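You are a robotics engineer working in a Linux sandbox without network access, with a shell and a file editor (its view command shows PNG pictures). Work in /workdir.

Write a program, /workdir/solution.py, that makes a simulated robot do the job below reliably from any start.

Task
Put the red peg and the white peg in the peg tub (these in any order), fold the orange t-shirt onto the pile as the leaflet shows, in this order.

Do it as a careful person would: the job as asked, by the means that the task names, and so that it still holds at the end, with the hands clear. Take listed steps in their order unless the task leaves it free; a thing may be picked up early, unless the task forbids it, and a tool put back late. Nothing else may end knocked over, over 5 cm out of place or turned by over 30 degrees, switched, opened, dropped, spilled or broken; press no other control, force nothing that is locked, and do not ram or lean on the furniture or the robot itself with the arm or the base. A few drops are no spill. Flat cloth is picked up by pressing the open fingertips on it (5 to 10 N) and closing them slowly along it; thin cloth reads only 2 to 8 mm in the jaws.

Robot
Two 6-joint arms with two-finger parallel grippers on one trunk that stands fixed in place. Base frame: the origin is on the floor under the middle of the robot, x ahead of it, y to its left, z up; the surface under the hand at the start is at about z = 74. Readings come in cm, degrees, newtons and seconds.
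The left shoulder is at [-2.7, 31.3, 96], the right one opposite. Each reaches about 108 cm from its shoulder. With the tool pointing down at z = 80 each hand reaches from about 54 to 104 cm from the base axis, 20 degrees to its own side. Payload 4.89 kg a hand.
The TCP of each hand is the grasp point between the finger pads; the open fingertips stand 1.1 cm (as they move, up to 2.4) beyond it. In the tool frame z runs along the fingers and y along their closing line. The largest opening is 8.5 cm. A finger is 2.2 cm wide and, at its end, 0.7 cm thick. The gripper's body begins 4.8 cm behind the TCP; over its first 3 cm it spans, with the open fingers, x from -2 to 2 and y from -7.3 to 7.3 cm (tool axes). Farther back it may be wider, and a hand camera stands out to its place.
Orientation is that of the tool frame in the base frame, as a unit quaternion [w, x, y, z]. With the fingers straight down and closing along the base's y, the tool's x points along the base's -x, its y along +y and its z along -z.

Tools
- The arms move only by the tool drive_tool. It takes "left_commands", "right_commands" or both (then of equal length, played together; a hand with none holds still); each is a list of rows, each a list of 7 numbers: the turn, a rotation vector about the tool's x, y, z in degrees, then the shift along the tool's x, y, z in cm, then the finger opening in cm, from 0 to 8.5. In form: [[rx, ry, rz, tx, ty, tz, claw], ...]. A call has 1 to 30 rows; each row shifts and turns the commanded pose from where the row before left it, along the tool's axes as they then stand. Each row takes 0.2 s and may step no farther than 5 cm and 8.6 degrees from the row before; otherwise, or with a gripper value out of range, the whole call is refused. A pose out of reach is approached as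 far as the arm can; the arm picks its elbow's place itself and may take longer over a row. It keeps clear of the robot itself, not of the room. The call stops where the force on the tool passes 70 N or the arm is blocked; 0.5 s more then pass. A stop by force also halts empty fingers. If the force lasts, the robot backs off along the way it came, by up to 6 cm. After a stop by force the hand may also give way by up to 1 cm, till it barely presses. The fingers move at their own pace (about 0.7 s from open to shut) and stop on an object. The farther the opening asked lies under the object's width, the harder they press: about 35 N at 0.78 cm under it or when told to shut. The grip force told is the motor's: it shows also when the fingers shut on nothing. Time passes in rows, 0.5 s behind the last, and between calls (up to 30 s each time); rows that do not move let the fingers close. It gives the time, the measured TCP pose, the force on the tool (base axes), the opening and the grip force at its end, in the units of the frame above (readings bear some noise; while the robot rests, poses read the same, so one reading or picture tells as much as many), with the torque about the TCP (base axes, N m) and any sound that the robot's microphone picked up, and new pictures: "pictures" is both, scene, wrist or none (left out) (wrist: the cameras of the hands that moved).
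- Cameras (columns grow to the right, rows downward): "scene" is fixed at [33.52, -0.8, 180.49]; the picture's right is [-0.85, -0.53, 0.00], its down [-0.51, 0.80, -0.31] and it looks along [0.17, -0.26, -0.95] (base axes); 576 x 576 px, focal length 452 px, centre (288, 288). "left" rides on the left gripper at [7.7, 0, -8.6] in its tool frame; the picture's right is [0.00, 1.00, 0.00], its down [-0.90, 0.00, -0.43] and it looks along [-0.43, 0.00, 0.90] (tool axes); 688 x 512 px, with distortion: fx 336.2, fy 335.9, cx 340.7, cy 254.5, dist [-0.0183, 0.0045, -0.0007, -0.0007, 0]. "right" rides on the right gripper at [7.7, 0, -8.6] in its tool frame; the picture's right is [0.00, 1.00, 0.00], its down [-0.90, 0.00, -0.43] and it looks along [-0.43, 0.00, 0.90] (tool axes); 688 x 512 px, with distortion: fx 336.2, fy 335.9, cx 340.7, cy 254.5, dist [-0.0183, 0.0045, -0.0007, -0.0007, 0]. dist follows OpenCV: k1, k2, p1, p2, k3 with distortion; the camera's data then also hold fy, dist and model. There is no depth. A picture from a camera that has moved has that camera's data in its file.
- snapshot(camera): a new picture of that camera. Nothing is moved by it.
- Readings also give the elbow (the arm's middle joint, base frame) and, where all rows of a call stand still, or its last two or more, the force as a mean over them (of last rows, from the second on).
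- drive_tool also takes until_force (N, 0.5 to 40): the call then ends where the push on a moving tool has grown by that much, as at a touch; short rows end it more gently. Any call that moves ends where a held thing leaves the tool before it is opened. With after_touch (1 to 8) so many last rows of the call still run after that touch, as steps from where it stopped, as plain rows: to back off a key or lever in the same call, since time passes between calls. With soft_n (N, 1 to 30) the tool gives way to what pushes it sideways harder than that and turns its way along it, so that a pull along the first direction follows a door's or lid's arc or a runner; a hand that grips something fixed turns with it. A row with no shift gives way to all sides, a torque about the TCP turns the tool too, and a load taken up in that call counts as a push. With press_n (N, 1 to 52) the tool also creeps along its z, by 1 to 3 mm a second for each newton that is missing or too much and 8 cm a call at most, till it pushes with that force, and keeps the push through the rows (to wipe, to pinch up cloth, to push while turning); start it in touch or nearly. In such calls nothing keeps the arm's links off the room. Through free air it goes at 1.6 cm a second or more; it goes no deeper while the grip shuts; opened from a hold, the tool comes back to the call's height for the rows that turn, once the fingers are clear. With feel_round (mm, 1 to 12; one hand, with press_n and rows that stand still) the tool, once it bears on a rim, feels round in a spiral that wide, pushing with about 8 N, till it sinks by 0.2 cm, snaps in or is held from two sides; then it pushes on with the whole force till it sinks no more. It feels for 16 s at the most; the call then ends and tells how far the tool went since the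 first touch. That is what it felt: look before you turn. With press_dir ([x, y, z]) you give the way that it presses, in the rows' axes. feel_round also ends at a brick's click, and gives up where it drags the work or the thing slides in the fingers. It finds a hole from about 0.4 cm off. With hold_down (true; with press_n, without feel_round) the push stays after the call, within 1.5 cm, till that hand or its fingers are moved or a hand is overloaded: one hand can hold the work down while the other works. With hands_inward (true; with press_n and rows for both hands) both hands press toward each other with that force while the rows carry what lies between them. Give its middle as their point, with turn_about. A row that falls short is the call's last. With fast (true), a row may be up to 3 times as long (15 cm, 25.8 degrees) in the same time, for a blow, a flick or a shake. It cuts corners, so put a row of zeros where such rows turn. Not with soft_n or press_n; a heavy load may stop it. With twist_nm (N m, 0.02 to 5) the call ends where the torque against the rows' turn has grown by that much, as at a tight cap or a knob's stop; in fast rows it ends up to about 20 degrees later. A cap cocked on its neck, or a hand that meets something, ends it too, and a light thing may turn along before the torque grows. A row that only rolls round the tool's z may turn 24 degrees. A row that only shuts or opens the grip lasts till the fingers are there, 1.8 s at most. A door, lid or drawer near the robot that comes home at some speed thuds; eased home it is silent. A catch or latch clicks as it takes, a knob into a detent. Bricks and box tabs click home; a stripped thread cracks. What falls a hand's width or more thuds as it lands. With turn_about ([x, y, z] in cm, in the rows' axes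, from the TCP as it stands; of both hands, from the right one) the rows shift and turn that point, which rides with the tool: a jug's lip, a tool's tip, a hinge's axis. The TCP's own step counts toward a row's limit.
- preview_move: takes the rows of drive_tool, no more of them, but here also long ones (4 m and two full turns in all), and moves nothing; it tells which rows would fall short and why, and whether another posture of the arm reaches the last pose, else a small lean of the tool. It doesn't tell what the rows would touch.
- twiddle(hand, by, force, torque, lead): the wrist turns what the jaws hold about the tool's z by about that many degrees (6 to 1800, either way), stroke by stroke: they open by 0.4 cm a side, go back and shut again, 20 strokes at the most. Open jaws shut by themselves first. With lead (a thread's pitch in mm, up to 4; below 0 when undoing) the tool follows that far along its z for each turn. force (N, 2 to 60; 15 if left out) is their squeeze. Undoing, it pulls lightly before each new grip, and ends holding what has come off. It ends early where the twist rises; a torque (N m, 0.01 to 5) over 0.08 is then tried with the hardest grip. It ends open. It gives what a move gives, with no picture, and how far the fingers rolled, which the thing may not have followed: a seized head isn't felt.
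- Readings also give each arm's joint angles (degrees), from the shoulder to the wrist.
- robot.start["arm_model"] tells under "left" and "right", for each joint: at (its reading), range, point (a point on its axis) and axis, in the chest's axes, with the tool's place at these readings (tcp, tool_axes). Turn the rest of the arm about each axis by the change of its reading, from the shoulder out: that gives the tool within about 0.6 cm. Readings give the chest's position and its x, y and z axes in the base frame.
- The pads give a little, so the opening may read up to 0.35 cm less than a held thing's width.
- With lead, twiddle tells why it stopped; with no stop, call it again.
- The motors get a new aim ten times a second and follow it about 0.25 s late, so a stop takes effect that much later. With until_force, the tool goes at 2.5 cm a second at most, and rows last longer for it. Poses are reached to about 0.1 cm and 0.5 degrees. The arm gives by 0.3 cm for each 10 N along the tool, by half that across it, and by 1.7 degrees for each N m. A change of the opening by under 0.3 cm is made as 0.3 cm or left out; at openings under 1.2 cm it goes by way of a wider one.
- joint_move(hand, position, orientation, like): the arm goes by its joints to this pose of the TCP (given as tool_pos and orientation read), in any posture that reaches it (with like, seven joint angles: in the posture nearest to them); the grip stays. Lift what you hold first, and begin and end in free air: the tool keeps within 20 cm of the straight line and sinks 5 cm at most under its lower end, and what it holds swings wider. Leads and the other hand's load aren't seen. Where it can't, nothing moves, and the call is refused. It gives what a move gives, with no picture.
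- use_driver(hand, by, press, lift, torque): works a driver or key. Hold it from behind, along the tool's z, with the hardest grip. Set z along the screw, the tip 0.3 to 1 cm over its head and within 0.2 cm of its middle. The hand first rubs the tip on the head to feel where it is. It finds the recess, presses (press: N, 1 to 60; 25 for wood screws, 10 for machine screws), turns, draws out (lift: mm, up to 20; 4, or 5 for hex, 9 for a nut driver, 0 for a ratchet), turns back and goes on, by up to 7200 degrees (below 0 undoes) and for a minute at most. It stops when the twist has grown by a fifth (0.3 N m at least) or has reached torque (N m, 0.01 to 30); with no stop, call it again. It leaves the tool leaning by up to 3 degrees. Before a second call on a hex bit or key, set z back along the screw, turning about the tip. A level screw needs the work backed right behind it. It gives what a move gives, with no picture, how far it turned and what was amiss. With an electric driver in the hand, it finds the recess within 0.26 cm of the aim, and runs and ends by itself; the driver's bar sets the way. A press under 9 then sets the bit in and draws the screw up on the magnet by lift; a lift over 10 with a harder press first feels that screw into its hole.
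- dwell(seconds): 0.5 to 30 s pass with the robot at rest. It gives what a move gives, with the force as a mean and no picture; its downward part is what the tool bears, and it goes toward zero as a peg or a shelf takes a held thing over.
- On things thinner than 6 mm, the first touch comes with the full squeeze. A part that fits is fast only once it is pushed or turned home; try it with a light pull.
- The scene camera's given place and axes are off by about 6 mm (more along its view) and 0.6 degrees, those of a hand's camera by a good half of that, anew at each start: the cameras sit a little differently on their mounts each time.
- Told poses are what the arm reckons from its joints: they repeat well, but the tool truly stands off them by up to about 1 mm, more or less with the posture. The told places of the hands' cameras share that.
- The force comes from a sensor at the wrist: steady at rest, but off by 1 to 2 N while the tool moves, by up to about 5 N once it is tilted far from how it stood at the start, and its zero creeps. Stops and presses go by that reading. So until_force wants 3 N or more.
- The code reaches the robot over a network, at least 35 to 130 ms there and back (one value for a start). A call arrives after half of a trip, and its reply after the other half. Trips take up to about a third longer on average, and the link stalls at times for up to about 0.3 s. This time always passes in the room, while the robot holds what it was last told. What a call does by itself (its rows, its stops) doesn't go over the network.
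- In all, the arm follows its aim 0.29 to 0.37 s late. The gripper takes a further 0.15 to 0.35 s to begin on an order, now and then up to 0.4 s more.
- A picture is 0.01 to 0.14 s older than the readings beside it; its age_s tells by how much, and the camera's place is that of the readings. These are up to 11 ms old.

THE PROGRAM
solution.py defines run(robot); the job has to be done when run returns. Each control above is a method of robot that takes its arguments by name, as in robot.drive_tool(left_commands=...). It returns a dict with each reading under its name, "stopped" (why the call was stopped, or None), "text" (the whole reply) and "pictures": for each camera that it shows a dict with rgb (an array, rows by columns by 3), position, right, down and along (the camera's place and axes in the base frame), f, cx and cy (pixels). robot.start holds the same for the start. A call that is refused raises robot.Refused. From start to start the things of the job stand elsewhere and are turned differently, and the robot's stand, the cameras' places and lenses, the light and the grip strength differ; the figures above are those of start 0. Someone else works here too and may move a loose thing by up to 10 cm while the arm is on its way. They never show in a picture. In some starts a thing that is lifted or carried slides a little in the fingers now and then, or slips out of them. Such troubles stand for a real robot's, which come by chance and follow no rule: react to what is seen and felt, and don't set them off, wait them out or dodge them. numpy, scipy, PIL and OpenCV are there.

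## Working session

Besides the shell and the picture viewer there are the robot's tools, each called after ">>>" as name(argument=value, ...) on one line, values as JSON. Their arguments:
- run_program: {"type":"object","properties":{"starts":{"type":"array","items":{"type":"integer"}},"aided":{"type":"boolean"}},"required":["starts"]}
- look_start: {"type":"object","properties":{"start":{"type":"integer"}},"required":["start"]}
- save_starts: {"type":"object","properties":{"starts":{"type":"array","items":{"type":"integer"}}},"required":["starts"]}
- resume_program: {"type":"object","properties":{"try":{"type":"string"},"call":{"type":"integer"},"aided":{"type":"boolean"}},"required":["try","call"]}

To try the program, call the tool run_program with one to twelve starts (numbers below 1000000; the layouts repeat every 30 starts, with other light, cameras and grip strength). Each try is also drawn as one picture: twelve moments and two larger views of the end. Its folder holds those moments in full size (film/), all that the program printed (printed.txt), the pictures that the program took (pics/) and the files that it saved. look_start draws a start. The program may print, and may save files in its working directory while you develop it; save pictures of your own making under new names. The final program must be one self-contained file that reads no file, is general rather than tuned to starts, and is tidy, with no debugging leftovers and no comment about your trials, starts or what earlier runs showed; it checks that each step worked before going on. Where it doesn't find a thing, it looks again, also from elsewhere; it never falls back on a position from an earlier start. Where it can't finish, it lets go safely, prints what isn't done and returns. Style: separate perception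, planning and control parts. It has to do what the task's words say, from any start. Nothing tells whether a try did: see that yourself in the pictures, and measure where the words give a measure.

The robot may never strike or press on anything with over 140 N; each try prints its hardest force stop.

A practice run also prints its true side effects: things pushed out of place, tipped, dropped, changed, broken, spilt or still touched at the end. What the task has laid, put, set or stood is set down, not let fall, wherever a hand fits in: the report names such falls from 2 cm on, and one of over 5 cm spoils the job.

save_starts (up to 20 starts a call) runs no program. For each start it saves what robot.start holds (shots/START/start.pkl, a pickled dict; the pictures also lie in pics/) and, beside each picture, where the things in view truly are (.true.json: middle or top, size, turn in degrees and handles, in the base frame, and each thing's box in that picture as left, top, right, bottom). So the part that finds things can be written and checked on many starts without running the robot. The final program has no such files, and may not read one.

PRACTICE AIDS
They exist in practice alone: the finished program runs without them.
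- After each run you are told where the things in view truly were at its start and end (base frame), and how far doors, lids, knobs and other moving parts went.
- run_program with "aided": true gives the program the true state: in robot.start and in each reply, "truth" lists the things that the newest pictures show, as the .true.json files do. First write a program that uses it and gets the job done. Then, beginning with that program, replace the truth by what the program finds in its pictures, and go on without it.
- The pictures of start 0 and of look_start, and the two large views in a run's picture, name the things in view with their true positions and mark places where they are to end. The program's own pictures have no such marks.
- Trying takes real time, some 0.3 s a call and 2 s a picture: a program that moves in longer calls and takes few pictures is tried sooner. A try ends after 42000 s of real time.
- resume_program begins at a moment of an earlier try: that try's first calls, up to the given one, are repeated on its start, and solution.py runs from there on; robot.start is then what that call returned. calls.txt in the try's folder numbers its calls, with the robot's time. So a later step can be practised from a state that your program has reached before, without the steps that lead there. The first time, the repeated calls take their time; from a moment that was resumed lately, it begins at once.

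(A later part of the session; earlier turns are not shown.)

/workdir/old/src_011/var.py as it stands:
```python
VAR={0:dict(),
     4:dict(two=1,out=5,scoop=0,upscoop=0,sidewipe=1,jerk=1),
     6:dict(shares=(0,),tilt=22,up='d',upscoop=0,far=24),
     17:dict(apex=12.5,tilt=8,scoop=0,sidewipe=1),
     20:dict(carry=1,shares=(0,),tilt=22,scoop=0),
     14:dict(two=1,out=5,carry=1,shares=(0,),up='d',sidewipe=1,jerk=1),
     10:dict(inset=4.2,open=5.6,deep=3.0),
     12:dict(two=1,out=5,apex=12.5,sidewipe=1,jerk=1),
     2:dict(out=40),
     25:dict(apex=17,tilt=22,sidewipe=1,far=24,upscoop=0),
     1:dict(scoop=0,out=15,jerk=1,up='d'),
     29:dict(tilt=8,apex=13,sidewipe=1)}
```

View /tmp/s.png

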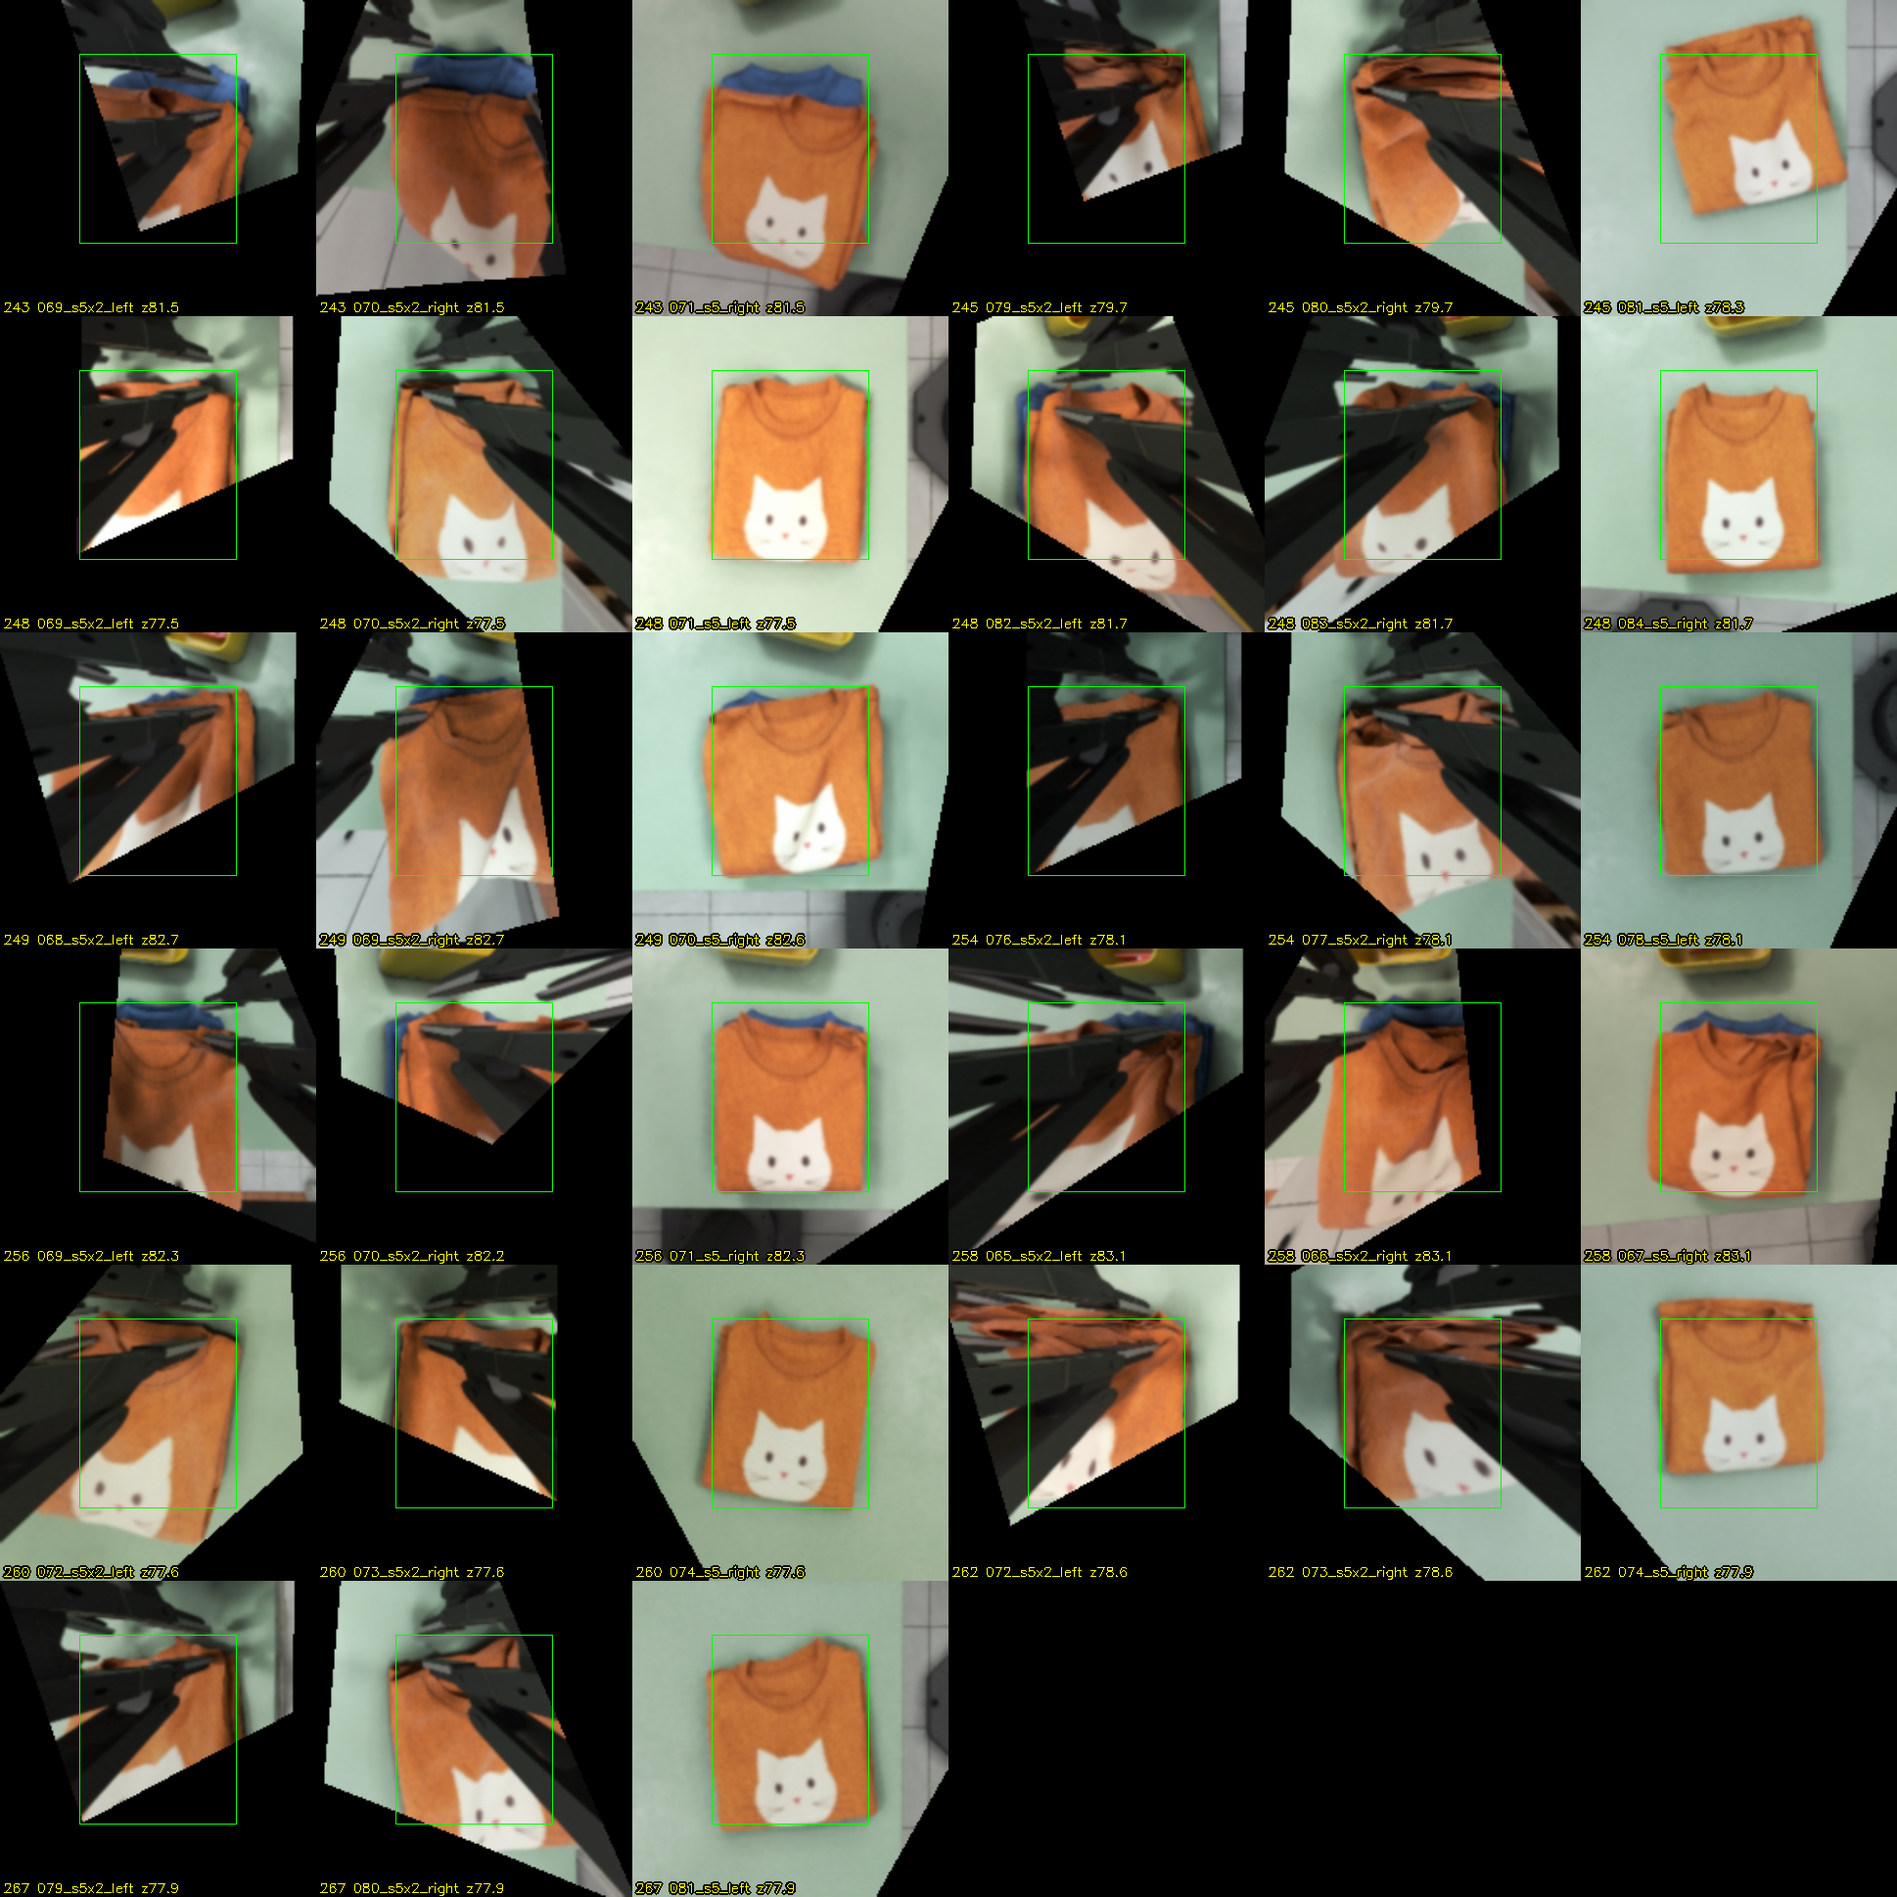

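```bash
cd /workdir; wc -l src/*.py dev/instr.py; cat dev/instr.py; cat dev/mk.sh
```

```text
  181 src/10_geometry.py
  420 src/20_perception.py
  265 src/30_routes.py
  282 src/35_moves.py
  140 src/40_control.py
  420 src/50_job.py
  137 dev/instr.py
 1845 total


# ---- dev only
import time, pickle, traceback
LOG=open('log.txt','w'); T0=time.time()
def print(*a):
    LOG.write(' '.join(str(x) for x in a)+'\n'); LOG.flush()
def r1(x): return np.round(np.array(x,float),1).tolist()
CAP=9300
class Cap(Exception): pass
_drive=Hands.drive
def drive(s,rows,**how):
    st=_drive(s,rows,**how); S=s.spots(rows)
    print(f"  t={s.reading['time']:.1f} real={time.time()-T0:.0f} n={len(next(iter(rows.values())))} {how or ''} {'STOP '+str(st) if st else ''}",*[f"{h[0]}:{r1(S[h])} w={s.width(h)} F={s.reading[h+'_wrist_force']}" for h in rows])
    if time.time()-T0>CAP and not MOCK: raise Cap()
    return st
Hands.drive=drive
NPIC=[0]; TRUTH={}; TAG=['survey']; V={}
SHORT={'stowing the pegs':'peg','spreading the sleeves':'s1','laying the shirt flat':'s2','folding a side in':'s3','folding the hem up':'s4','turning the shirt over':'s5','tucking a side in':'s3t','squaring the shirt':'s6'}
def picture(s,camera,name=''):
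    r=s.robot.snapshot(camera=camera); p=dict(r['pictures'][camera])
    p.update({axis:s.frame.direction(p[axis]) for axis in ('right','down','along')},position=s.frame.place(p['position']),on_hand=camera in HANDS)
    tr={}
    for o in r.get('truth') or []:
        d={k:(s.frame.place(v) if k in('centre','neck','top') else [s.frame.place(c) for c in v] if k.endswith('corners') else v-s.frame.angle if k=='yaw' else v) for k,v in o.items()}
        n=o['name']
        if 'centre' not in o: n+=' top'
        elif n.startswith('folded'): n='pile' if o['centre'][2]>76 else 'pile0'
        tr[n]=d
    TRUTH.update(tr); NPIC[0]+=1; name=SHORT.get(TAG[0],TAG[0])+name; print('   picture',NPIC[0],name,camera)
    if 'orange t-shirt' in tr and name[0]=='s' and name!='survey': print('   truth',name,{k:(r1(v) if k!='lies_open' else v) for k,v in tr['orange t-shirt'].items() if k not in('name','box')})
    if not MOCK: pickle.dump(dict(p,truth=tr,frame=(s.frame.origin,s.frame.angle),time=r.get('time'),spots=s.spots()),open(f'p{NPIC[0]:03d}_{name}_{camera}.pkl','wb'))
    return p
Hands.picture=picture; MOCK=[]
def hook(cls,name):
    def deco(f):
        old=getattr(cls,name); setattr(cls,name,lambda s,*a,**k:f(old,s,*a,**k))
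    return deco
@hook(Hands,'can_follow')
def _(old,s,legs):
    pm=s.robot.preview_move; said=[]
    class R:
        Refused=s.robot.Refused
        def preview_move(_,**k):
            try: r=pm(**k)
            except R.Refused as e: print('   PREVIEW refused',e); raise
            if 'every row is in reach' not in r['text']: print('   PREVIEW',r['text'][:700])
            return r
    robot,s.robot=s.robot,R()
    try: return old(s,legs)
    finally: s.robot=robot
@hook(Router,'best_plan')
def _(old,s,start,moves):
    t=time.time(); p=old(s,start,moves)
    print('   plan',SHORT.get(TAG[0],TAG[0]),s.gap,*(('cost',round(p.cost,1),'pen',round(p.move.penalty,1),{h[0]:r1([*k.point,k.closing]) for h,k in p.move.holds.items()},'to',r1([*p.move.result.frame.origin,p.move.result.frame.angle])) if p else ('NONE',)),f'{time.time()-t:.1f}s'); LAST[0]=p or LAST[0]; return p
LAST=[None]
@hook(Job,'approach')
def _(old,s,moves):
    p=old(s,moves); LAST[0]=p
    if MOCK: MOCK[0].planned(p,s)
    return p
@hook(Hands,'pinch')
def _(old,s,hands,harder):
    if V.get('pics',1) and not MOCK:
        for h in hands: s.picture(h,'x0')
    ok=old(s,hands,harder)
    if V.get('pics',1) and not MOCK:
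        for h in hands: s.picture(h,'x1')
    return ok
@hook(Hands,'let_go')
def _(old,s,hands,opening,rise):
    if V.get('pics',1) and not MOCK and TAG[0][:4]!='stow':
        for h in hands: s.picture(h,'x2')
    old(s,hands,opening,rise)
    if MOCK: MOCK[0].done(LAST[0],s)
@hook(Hands,'follow')
def _(old,s,tracks,*a,**k):
    r=old(s,tracks,*a,**k)
    if not MOCK and LAST[0] and tracks is LAST[0].legs.get('swing'): s.picture('scene','swing')
    return r
_lb=left_behind
def left_behind(*a):
    r=0 if MOCK else _lb(*a); print('   LEFT BEHIND',round(r,1)); return r
_sw=strip_width
def strip_width(*a):
    r=np.nan if MOCK else _sw(*a); print('STRIP',round(r,1)); return r
_fo=fold_offset
def fold_offset(pics,fold,*a):
    r=eval(V.get('fo','np.nan')) if MOCK else _fo(pics,fold,*a); print('FOLD',r1(fold.origin),r1(fold.angle),'offset',round(r,1),'each',[] if MOCK else [round(_fo([p],fold,*a),1) for p in pics]); return r
_cs=collar_shift
def collar_shift(pics,collar):
    r=None if MOCK else _cs(pics,collar); print('AIM',r1(collar.origin),r1(collar.angle),'shift',r is not None and r1(r)); return r
@hook(Job,'measure')
def _(old,s,*a,**k):
    o=old(s,*a,**k); r,l=extents(o.points,0,np.arange(2,o.length-1,4.))
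    print('MEAS',SHORT.get(TAG[0],TAG[0]),r1(o.frame.origin),round(o.frame.angle,1),'len',r1(o.length),'\n     left',r1(l),'\n     right',r1(r)); return o
@hook(Outline,'head_for_neck')
def _(old,s):
    a=s.frame.angle; o=old(s); print('NECK',r1(o.frame.origin),round(o.frame.angle,1),'turn',round(o.frame.angle-a,1)); return o
@hook(Job,'see_packet')
def _(old,s):
    k,o=old(s); P=s.boxes['pile']; st=np.arange(2,o.length-1,4.); W=s.place.frame
    print('MEAS',SHORT.get(TAG[0],TAG[0]),'up',k.face_up,'floor',k.floor,'at',r1(o.middle.origin),r1(o.frame.angle),'off goal',r1(W.local(o.middle.origin)),r1(wrap(o.frame.angle-W.angle)),'len',r1(o.length),'tips',r1(k.tips),*(['misfit',r1(edge_misfit(o,P)),faults(o,P)] if k.floor else []),'\n     left',r1(o.edge(1,st)),'\n     right',r1(-o.edge(-1,st))); return k,o
@hook(Job,'see_pile')
def _(old,s):
    p=old(s); print('PILE',r1(p.frame.origin),r1(p.frame.angle),r1(2*p.half),'true',*([r1(TRUTH['pile']['centre']),r1(wrap(TRUTH['pile']['yaw']+90,180))] if 'pile' in TRUTH else [])); return p
@hook(Job,'see_pegs')
def _(old,s,cs):
    r=old(s,cs)
    for c,(p,f) in r.items(): T=TRUTH.get(c+' peg'); print('PEG',c,r1(p.origin),r1(p.angle),f,'true',*([r1(T['centre']),r1(T['yaw'])] if T else []))
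    return r
@hook(Job,'survey')
def _(old,s):
    old(s); k=min(LAY,key=lambda k:np.linalg.norm(s.hands.frame.outer(s.place.frame.origin)-LAY[k][3])+np.linalg.norm(s.hands.frame.outer(s.pile_place)-LAY[k][4]))
    V.update(VAR.get(k,{})); print('LAYOUT',k,V,'frame',r1(s.hands.frame.angle),'arms',[r1(a.base[:2]) for a in s.arms.values()])
_run=run
def run(robot):
    try: _run(robot)
    except Cap: print('CAPPED')
    except Exception: print(traceback.format_exc())
    print('END')
@hook(Router,'plan')
def _(old,s,start,move,*a):
    p=old(s,start,move,*a)
    if V.get('verbose'): print('      try',SHORT.get(TAG[0],TAG[0]),round(move.penalty,1),{h[0]:r1([*k.point,k.closing]) for h,k in move.holds.items()},p and round(p.cost,1))
    return p
@hook(Router,'plan')
def _(old,s,start,move,*a):
    p=old(s,start,move,*a)
    if V.get('why')==SHORT.get(TAG[0]) and p is None:
        legs=s.refined(move)
        for hand,hold in move.holds.items():
            keys=[hold.key(hold.hover,.5),hold.key(0,30)]+[k for l in legs.values() for k in l[hand]]
            for q in (90,-90):
                b=s.arms[hand].bearing(hold.point); y=b+wrap(hold.closing+q-b)
                print('        why',round(move.penalty,1),hand,round(y),[len(s.options(hand,k,y+k.turn).spots) for k in keys])
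    return p
cd /workdir
python3 -c "
import pickle
L=pickle.load(open('dev/layouts.pkl','rb'))
print('LAY=',{k:(float(v['th']),round(float(v['a0']),1),round(float(v['b0']),1),v['T']['orange t-shirt']['centre'][:2],v['T']['pile']['centre'][:2],v['T']['pile']['yaw']) for k,v in L.items()})" > /tmp/lay.py
cat src/[1-5]*.py dev/instr.py /tmp/lay.py dev/var.py "$@" > ${OUT:-solution.py}
```

```bash
cd /workdir; cat src/50_job.py
```

```text
# ---------------------------------------------------------------- control: the job

# The gap between the arms and how far outward an idle one rests, tried in this order.
CAUTION = ((2.5, 40), (4.0, 15), (5.5, 65))
HEAP_SIZE = np.array([3.5, 3.5]), 10
LEAFLET = Box(Frame(np.array([70., 25.]), 0), np.array([15., 32.]), 27)
PACE = {'rise': {}, 'lift': {}, 'spread': {'until_force': 3}, 'back': {'step': 3, 'rest': 4}, 'swing': {'fast': True},
        'hoist': {'step': 3.5}, 'carry': {'step': 3.5, 'rest': 2}, 'touch': {'step': 3.5}, 'lay': {'step': 3.5},
        'wipe': {'step': 1.5}}


class Job:
    def __init__(self, robot):
        self.hands = Hands(robot)
        self.arms = {hand: Arm(hand, self.hands.frame) for hand in HANDS}
        self.boxes, self.tried = {}, []
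        self.pile_place = self.place = self.middle = None

    # ---- moving and looking

    def checked(self, search, legs_of):
        """What search finds with the least caution that the robot's preview accepts, else the first it finds."""
        first = None
        for gap, outward in CAUTION:
            found = search(Router(self.arms, list(self.boxes.values()), gap, outward), self.hands.spots())
            if found and self.hands.can_follow(legs_of(found)):
                return found
            first = first or found
            if not first and outward == CAUTION[1][1]:
                break
        return first

    def go(self, goals):
        """Takes the empty hands to goals, or to rest. Tells whether there was a way."""
        legs = self.checked(lambda router, start: router.travel(start, goals), lambda legs: legs)
        if legs:
            self.hands.follow(legs['travel'], opening=dict.fromkeys(goals, 8.5))
        return bool(legs)

    def approach(self, moves):
        """Plans the best of the moves and takes the hands over its holds."""
        moves = list(moves)
        plan = self.checked(lambda router, start: router.best_plan(start, moves), lambda plan: plan.legs)
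        if plan is None:
            raise Trouble('it is out of reach')
        self.hands.follow(plan.legs['travel'], opening={hand: hold.opening for hand, hold in plan.move.holds.items()})
        return plan

    def view(self, centre, radius, height, hands=HANDS):
        """A picture of a disc by a hand's camera, or None."""
        hands = sorted(hands, key=lambda hand: self.arms[hand].distance(centre))
        for hand, spot in Router(self.arms, [], *CAUTION[0]).viewpoints(hands, np.asarray(centre), radius, height):
            if self.go({hand: spot}):
                return self.hands.picture(hand)
        return None

    def look(self, name, find, centre, radius, height=0.0, hands=HANDS):
        """What find makes of a picture of a disc; failing that, of pictures from farther off and from either side."""
        for wider, eyes in ((0, hands), (6, hands[:1]), (6, hands[-1:]), (14, hands)):
            picture = self.view(centre, radius + wider, height, eyes)
            found = None if picture is None else find(picture)
            if found is not None:
                return found
        raise Trouble(f'the {name} was not found')

    @staticmethod
    def repeat(name, look, done, act, tries, seen=None):
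        """Looks and acts in turn till the step is seen to be done, or so many times; gives what was seen last."""
        TAG[0] = name
        seen = look() if seen is None else seen
        for _ in range(tries):
            if done(seen):
                break
            try:
                act(seen)
            except Trouble as trouble:
                print(f'{name}: {trouble}')
            seen = look()
        return seen

    def until(self, name, look, done, act, tries, seen=None):
        """The same for a step without which the job can't go on."""
        seen = self.repeat(name, look, done, act, tries, seen)
        if not done(seen):
            raise Trouble(f'{name} did not work')
        return seen

    # ---- the table

    def set_frame(self, inner):
        """Works from now on in a frame that is given in the present one."""
        frame = Frame(self.hands.frame.outer(inner.origin), self.hands.frame.angle + inner.angle)
        self.pile_place = inner.local(self.pile_place)
        self.place = self.place._replace(frame=Frame(inner.local(self.place.frame.origin), 0))
        self.hands.set_frame(frame)
        self.arms = {hand: Arm(hand, frame) for hand in HANDS}

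    def survey(self):
        for outward in (40, 65, 15):
            self.go({hand: arm.rest(outward) for hand, arm in self.arms.items()})
            layout = find_layout(self.hands.picture('scene'))
            if layout:
                break
        else:
            raise Trouble('the pile and the shirt were not found')
        self.pile_place, heap, frame = layout
        self.place = Place(Frame(heap, 0), 20, 0.8)
        self.set_frame(frame)
        self.boxes = {'leaflet': LEAFLET, 'heap': Box(self.place.frame, *HEAP_SIZE)}
        about = self.pile_place[0] + np.array([-4.5, 4.5])
        self.set_frame(self.look('edge of the table',
                                 lambda picture: table_frame(picture, self.pile_place, 0, 4, about), (8, 5), 26))
        self.see_pile()

    def see_pile(self):
        pile = self.look('pile', lambda picture: find_pile(picture, self.pile_place), self.pile_place, 16, PILE_HEIGHT)
        self.boxes['pile'], self.pile_place = pile, pile.frame.origin
        return pile

    def see_tub(self):
        """The tub, and the colours of the pegs that are in it."""
        def find(picture):
            tub = find_tub(picture, near)
            return tub and (tub, [colour for colour in PEGS if peg_in_tub(picture, colour, tub)])

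        if 'tub' in self.boxes:
            near = self.boxes['tub'].frame.origin
        else:
            near = self.pile_place + [22, 0]
            near = self.look('tub', find, near, 22, TUB_HEIGHT)[0].frame.origin
        self.boxes['tub'], pegs = self.look('tub', find, near, 11, TUB_HEIGHT)
        return self.boxes['tub'], pegs

    # ---- the pegs

    def see_pegs(self, colours):
        """The frames of those pegs that are found, each with the height of what it lies on: the pile or the table."""
        pile, tub = self.boxes['pile'], self.boxes['tub']
        round_pile = [pile.frame.outer(place) for place in ((16, 0), (0, 14), (0, -14), (16, 16), (16, -16))]
        for centre, radius in [(pile.frame.origin, 13), *((place, 15) for place in round_pile), (pile.frame.origin, 18)]:
            picture, pegs = self.view(centre, radius, PILE_HEIGHT), {}
            for colour, floor in product(colours, (0.0, PILE_HEIGHT)) if picture else ():
                peg = find_peg(picture, colour, centre, radius, floor)
                if peg and (pile.distance(peg.origin) == 0) == (floor > 0) and tub.distance(peg.origin) > 0:
                    pegs[colour] = peg, floor
            if pegs:
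                return pegs
        raise Trouble(f'the {colours[0]} peg was not found')

    def move_peg(self, colours, tub):
        """Moves the peg that has been tried least."""
        pegs = self.see_pegs(colours)
        colour = min(pegs, key=self.tried.count)
        self.tried.append(colour)
        peg, floor = pegs.pop(colour)
        plan = self.approach(peg_moves(peg, floor, [other for other, _ in pegs.values()], tub, PEGS[colour]))
        ((hand, hold),), legs = plan.move.holds.items(), plan.legs
        opening = hold.opening
        try:
            self.hands.follow(legs['down'], until_force=5)
            there = find_peg(self.hands.picture(hand), colour, peg.origin, 1.5, floor, peg.angle + np.array([-8, 0, 8]))
            if there is None or self.hands.spots()[hand][2] > floor + 1.0:
                raise Trouble('the peg is not between the fingers')
            self.hands.grip({hand: [0.8] * 3})
            if not 1.1 < self.hands.width(hand) < 2.3:
                raise Trouble('the fingers did not get the peg')
            self.carry_peg(hand, legs, tub)
            opening = self.hands.width(hand) + 0.9
        finally:
            self.hands.let_go([hand], opening, 9)

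    def carry_peg(self, hand, legs, tub):
        """Lowers the peg into the tub; if the tub isn't there any more, back to where it was taken."""
        self.hands.follow(legs['carry'])
        shift = tub_shift(self.hands.picture(hand), tub)
        if shift is None or np.linalg.norm(shift) < 2:
            self.hands.follow(legs['lower'], until_force=5)
            if self.hands.spots()[hand][2] < 2.8:
                return
        self.hands.follow({hand: legs['carry'][hand][::-1]})
        self.hands.follow(legs['down'], until_force=5)
        raise Trouble('the way into the tub is not free')

    def stow_pegs(self):
        def move_next(seen):
            tub, stowed = seen
            self.move_peg([colour for colour in PEGS if colour not in stowed], tub)

        self.until('stowing the pegs', self.see_tub, lambda seen: len(seen[1]) == len(PEGS), move_next, 9)

    # ---- the shirt

    def see_shirt(self, hands=HANDS):
        """The points that the shirt covers."""
        frame, radius, height = self.place
        return self.look('shirt', lambda picture: find_shirt(picture, frame.origin, height), frame.origin, radius,
                         height, hands)

    def measure(self, straight, guide=None):
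        return Outline(self.see_shirt(), self.place.frame.angle, straight, guide)

    def has_cloth(self, hand, hold):
        if self.hands.width(hand) < hold.least:
            return False
        if not hold.sweeps:
            return True
        spot = self.hands.spots()[hand]
        return left_behind(self.hands.picture(hand), Frame(spot[:2], hold.closing), PILE_HEIGHT * (spot[2] > 3)) < 1.2

    def take_hold(self, plan):
        """Pinches the cloth. A hand that did not get it well lets go and tries again, harder."""
        holds = plan.move.holds
        for harder in (0, 3, 6):
            if harder:
                self.hands.let_go(holds, 2.5, 3)
                self.hands.follow({hand: plan.legs['travel'][hand][-1:] for hand in holds},
                                  opening={hand: hold.opening for hand, hold in holds.items()})
            self.hands.follow({hand: plan.legs['down'][hand] for hand in holds}, step=3.1)
            self.hands.pinch(holds, harder)
            if any(self.hands.width(hand) > 1.9 for hand in holds):
                raise Trouble('the fingers got more than the shirt')
            holds = {hand: hold for hand, hold in holds.items() if not self.has_cloth(hand, hold)}
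            if not holds:
                return
        if any(hold.sweeps or self.hands.width(hand) < NO_CLOTH for hand, hold in holds.items()):
            raise Trouble('the fingers did not get the cloth')

    def handle(self, moves, **checks):
        """Pinches the cloth, does the best of the moves and lets go; after trouble, where it took hold.
        A check is made after the leg of its name, and may change the legs that are still to come."""
        plan = self.approach(moves)
        holds, legs = plan.move.holds, {name: leg for name, leg in plan.legs.items() if name != 'travel'}
        try:
            self.take_hold(plan)
            for name in plan.move.legs:
                if name == 'wipe':
                    self.hands.grip({hand: [2.5] * 2 for hand in holds})
                self.hands.follow(legs[name], **PACE[name])
                if name != 'lay' and any(self.hands.width(hand) < NO_CLOTH for hand in holds):
                    raise Trouble('the cloth slipped out')
                if name in checks:
                    checks[name](plan.move, legs)
            self.place = plan.move.result
        except Trouble:
            self.hands.retrace(list(legs.values()))
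            raise
        finally:
            self.hands.let_go(holds, 3.6, 7)

    def keep_span(self, _, legs):
        """Makes the hands keep a little less than the span at which they stopped."""
        spots = self.hands.spots()
        more = spots['left'][1] - spots['right'][1] - 0.5 - SLEEVE_SPAN
        legs['lay'] = shifted(legs['lay'], {hand: [0, SIDE[hand] * more / 2] for hand in HANDS})

    def narrow_strip(self, move, legs):
        """Draws the flap on where the folded shirt is still wider than the pile."""
        way, more = towards(move.mark.angle), {}
        for hand, spot in self.hands.spots(move.holds).items():
            width = strip_width(self.hands.picture(hand), Frame(spot[:2], move.mark.angle + 90))
            more[hand] = np.clip(1.4 * np.nan_to_num(width - 2 * self.boxes['pile'].half[1] - 1), 0, 4.5) * way
        if np.abs(list(more.values())).max() > 0.6:
            self.hands.follow({hand: spots[-1:] for hand, spots in shifted(legs['lay'], more).items()}, **PACE['wipe'])
            legs['wipe'] = shifted(legs['wipe'], more)

    def aim_hem(self, move, legs):
        """Shifts the rest of the hem's way by as much as the collar lies off its mark."""
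        shift = collar_shift([self.hands.picture(hand) for hand in HANDS], move.mark)
        for name in ('lay', 'wipe') if shift is not None else ():
            legs[name] = shifted(legs[name], dict.fromkeys(HANDS, shift))

    def hang_straight(self, move, legs):
        """If the fold has touched down to one side, lifts it, tilts the line of the hands and lowers it anew."""
        floor, width = move.result.height - PACKET_HEIGHT, 2 * self.boxes['pile'].half[1]
        for _ in range(3):
            offset = fold_offset([self.hands.picture(hand) for hand in HANDS], move.mark, floor + 1.0, width)
            if not 0.7 < abs(offset) < 6:
                return
            self.hands.follow({hand: spots[::-1] for hand, spots in legs['touch'].items()}, **PACE['touch'])
            legs.update(levelled(legs, move.mark, floor, np.clip(offset, -3, 3)))
            self.hands.follow({hand: spots[:1] for hand, spots in legs['touch'].items()}, **PACE['carry'])
            self.hands.follow(legs['touch'], **PACE['touch'])

    def open_heap(self, points):
        self.boxes['heap'] = Box(Frame(points.mean(0), 0), *HEAP_SIZE)
        self.handle([*sleeve_moves(points, self.middle),
                     *(replace(move, penalty=60) for move in fetch_moves(points, self.middle))], spread=self.keep_span)
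        del self.boxes['heap']

    def lay_flat(self):
        """Opens the heap and swings the shirt out till it lies smooth, or at last with no more than a pleat."""
        def see():
            return common(*(self.see_shirt((hand,)) for hand in HANDS)) if 'heap' in self.boxes else self.see_shirt()

        def is_flat(points, slack=0.0):
            try:
                return Outline(points, 0, 22.5).lies_open(slack)
            except Trouble:
                return False

        def shake_out(points):
            TAG[0] = 'spreading the sleeves' if is_heap(points) else 'laying the shirt flat'
            if is_heap(points):
                return self.open_heap(points)
            self.boxes.pop('heap', None)
            reach = min(arm.distance((36, self.middle + 10)) for arm in self.arms.values())
            return self.handle(hem_moves(points, self.middle, np.interp(reach, [97, 102, 108], [4.6, 3.5, 2.2])))

        points = self.repeat('laying the shirt flat', see, is_flat, shake_out, 4)
        points = self.until('laying the shirt flat', see, lambda seen: is_flat(seen, 1.0), shake_out, 3, points)
        near = self.place.frame.origin
        if self.look('shirt', lambda picture: find_print(picture, near), near, *self.place[1:]):
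            raise Trouble('the shirt has come to lie print up')
        return Outline(points, 0, 22.5)

    def fold_sides(self, shirt):
        """The right side first; if the left one is out of reach of both hands, the shirt is drawn over in that fold.
        Each fold is measured by the other side."""
        def fold(side, half_width, pull, see, seen, **checks):
            def act(now):
                self.handle(side_moves(now, side, half_width, body, self.things(), pull), **checks)

            return self.until('folding a side in', see, lambda now: not flap_places(now, side, half_width), act, 4, seen)

        half, body = self.boxes['pile'].half[1] - 0.5, shirt.width / 2
        router = Router(self.arms, list(self.boxes.values()), *CAUTION[0])
        plan = router.best_plan(self.hands.spots(), side_moves(shirt, 1, half, body, [], 0, alone=False))
        room = shirt.frame.origin[1] - half - self.left_of_things() - 2
        shirt = fold(-1, half, room if room > 3 and (plan is None or plan.cost > 30) else 0,
                     lambda: self.measure(22.5, (0, body)).head_for_neck(), shirt.head_for_neck())
        crease = shirt.side_line(-1)
        fold(1, half + np.clip(half + np.polyval(crease, 20), -1.2, 1.2) / 2, 0, lambda: self.measure(22.5, crease), shirt,
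             lay=self.narrow_strip)

    def things(self):
        return [self.boxes['pile'], self.boxes['tub']]

    def left_of_things(self):
        return max(self.boxes['pile'].corners[:, 1].max(), self.boxes['tub'].corners[:, 1].max() - 1.8)

    def fold_hem(self):
        """The farther off the shirt lies, the nearer its fold is drawn, if need be over the table's edge."""
        def fold(shirt):
            far = max(self.arms[hand].distance((27, shirt.middle.origin[1] + SIDE[hand] * CARRY_SIDE)) for hand in HANDS)
            self.handle(hem_up_moves(shirt, np.interp(far, [83, 93], [3.5, -5.5])), hoist=self.aim_hem)

        length = 2 * self.boxes['pile'].half[0]
        self.until('folding the hem up', lambda: self.measure(35), lambda shirt: shirt.length < length + 5, fold, 3)

    def see_packet(self):
        """The folded shirt and its outline. One that hangs over the edge is taken to be as long as the pile."""
        frame, radius, height = self.place
        points, face_up = self.look('shirt', lambda picture: find_packet(picture, frame.origin, height), frame.origin,
                                    radius, height)
        shirt, pile = Outline(points, frame.angle, 19), self.boxes['pile']
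        if np.abs([shirt.length, shirt.width] - 2 * pile.half).max() > 6:
            raise Trouble('the shirt has come unfolded')
        floor = pile.height if pile.distance(shirt.middle.origin) == 0 else 0.0
        length = 2 * pile.half[0] - 0.3 if shirt.frame.origin[0] < 0 else shirt.length
        return Packet(Frame(shirt.frame.outer([shirt.length - length / 2, 0]), shirt.frame.angle), length,
                      shirt.collar_tips(CARRY_SIDE) + [length - shirt.length, 0], floor, face_up), shirt

    def carry_on(self, packet):
        """Carries the folded shirt onto the pile or, where the hands can't turn it so far at once, half the way."""
        def best(begin, end):
            return router.best_plan(self.hands.spots(), carry_moves(begin, end))

        pile = self.boxes['pile']
        goal = packet._replace(frame=pile.frame, floor=pile.height, face_up=True)
        router = Router(self.arms, list(self.boxes.values()), *CAUTION[0])
        direct = None if V.get('two') and not packet.face_up else best(packet, goal)
        ways = [(direct.cost, goal)] if direct else []
        for (face_up, penalty), frame in product({True: 10, packet.face_up: 10 if packet.face_up else 35}.items(),
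                                                 halfway_places(packet, self.arms, self.things())[:5]):
            cost = min([cost for cost, _ in ways], default=np.inf)
            place = packet._replace(frame=frame, floor=0.0, face_up=face_up)
            onward = cost > penalty + 35 and not packet.floor and best(place, goal)
            first = onward and penalty + onward.cost < cost and best(packet, place)
            if first:
                ways.append((penalty + onward.cost + first.cost, place))
        if not ways:
            raise Trouble('it is out of reach')
        self.handle(carry_moves(packet, min(ways, key=lambda way: way[0])[1]), touch=self.hang_straight)

    def stack(self):
        pile = self.see_pile()
        seen = self.until('turning the shirt over', self.see_packet, lambda seen: seen[0].face_up and seen[0].floor,
                          lambda seen: self.carry_on(seen[0]), 5)
        _, shirt = self.repeat('squaring the shirt', self.see_packet, lambda seen: edge_misfit(seen[1], pile) < 2.3,
                               lambda seen: self.carry_on(seen[0]), 2, seen)
        if faults(shirt, pile):
            raise Trouble('the shirt is folded, but ' + ' and '.join(faults(shirt, pile)))

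    def fold_shirt(self):
        self.see_pile()
        self.middle = max(self.left_of_things() + 24.8, self.arms['left'].base[1] - 64)
        self.fold_sides(self.lay_flat())
        self.fold_hem()
        self.stack()


PEGS = {'white': -1, 'red': 1}


def run(robot):
    job = Job(robot)
    to_do = {'put the pegs in the tub': job.stow_pegs, 'fold the shirt onto the pile': job.fold_shirt}
    try:
        job.survey()
        for name, step in list(to_do.items()):
            step()
            del to_do[name]
    except Trouble as trouble:
        print(f'Not done: {"; ".join(to_do)} ({trouble}).')
    try:
        job.go({})
    except Trouble as trouble:
        print(f'The hands could not be drawn back ({trouble}).')
```

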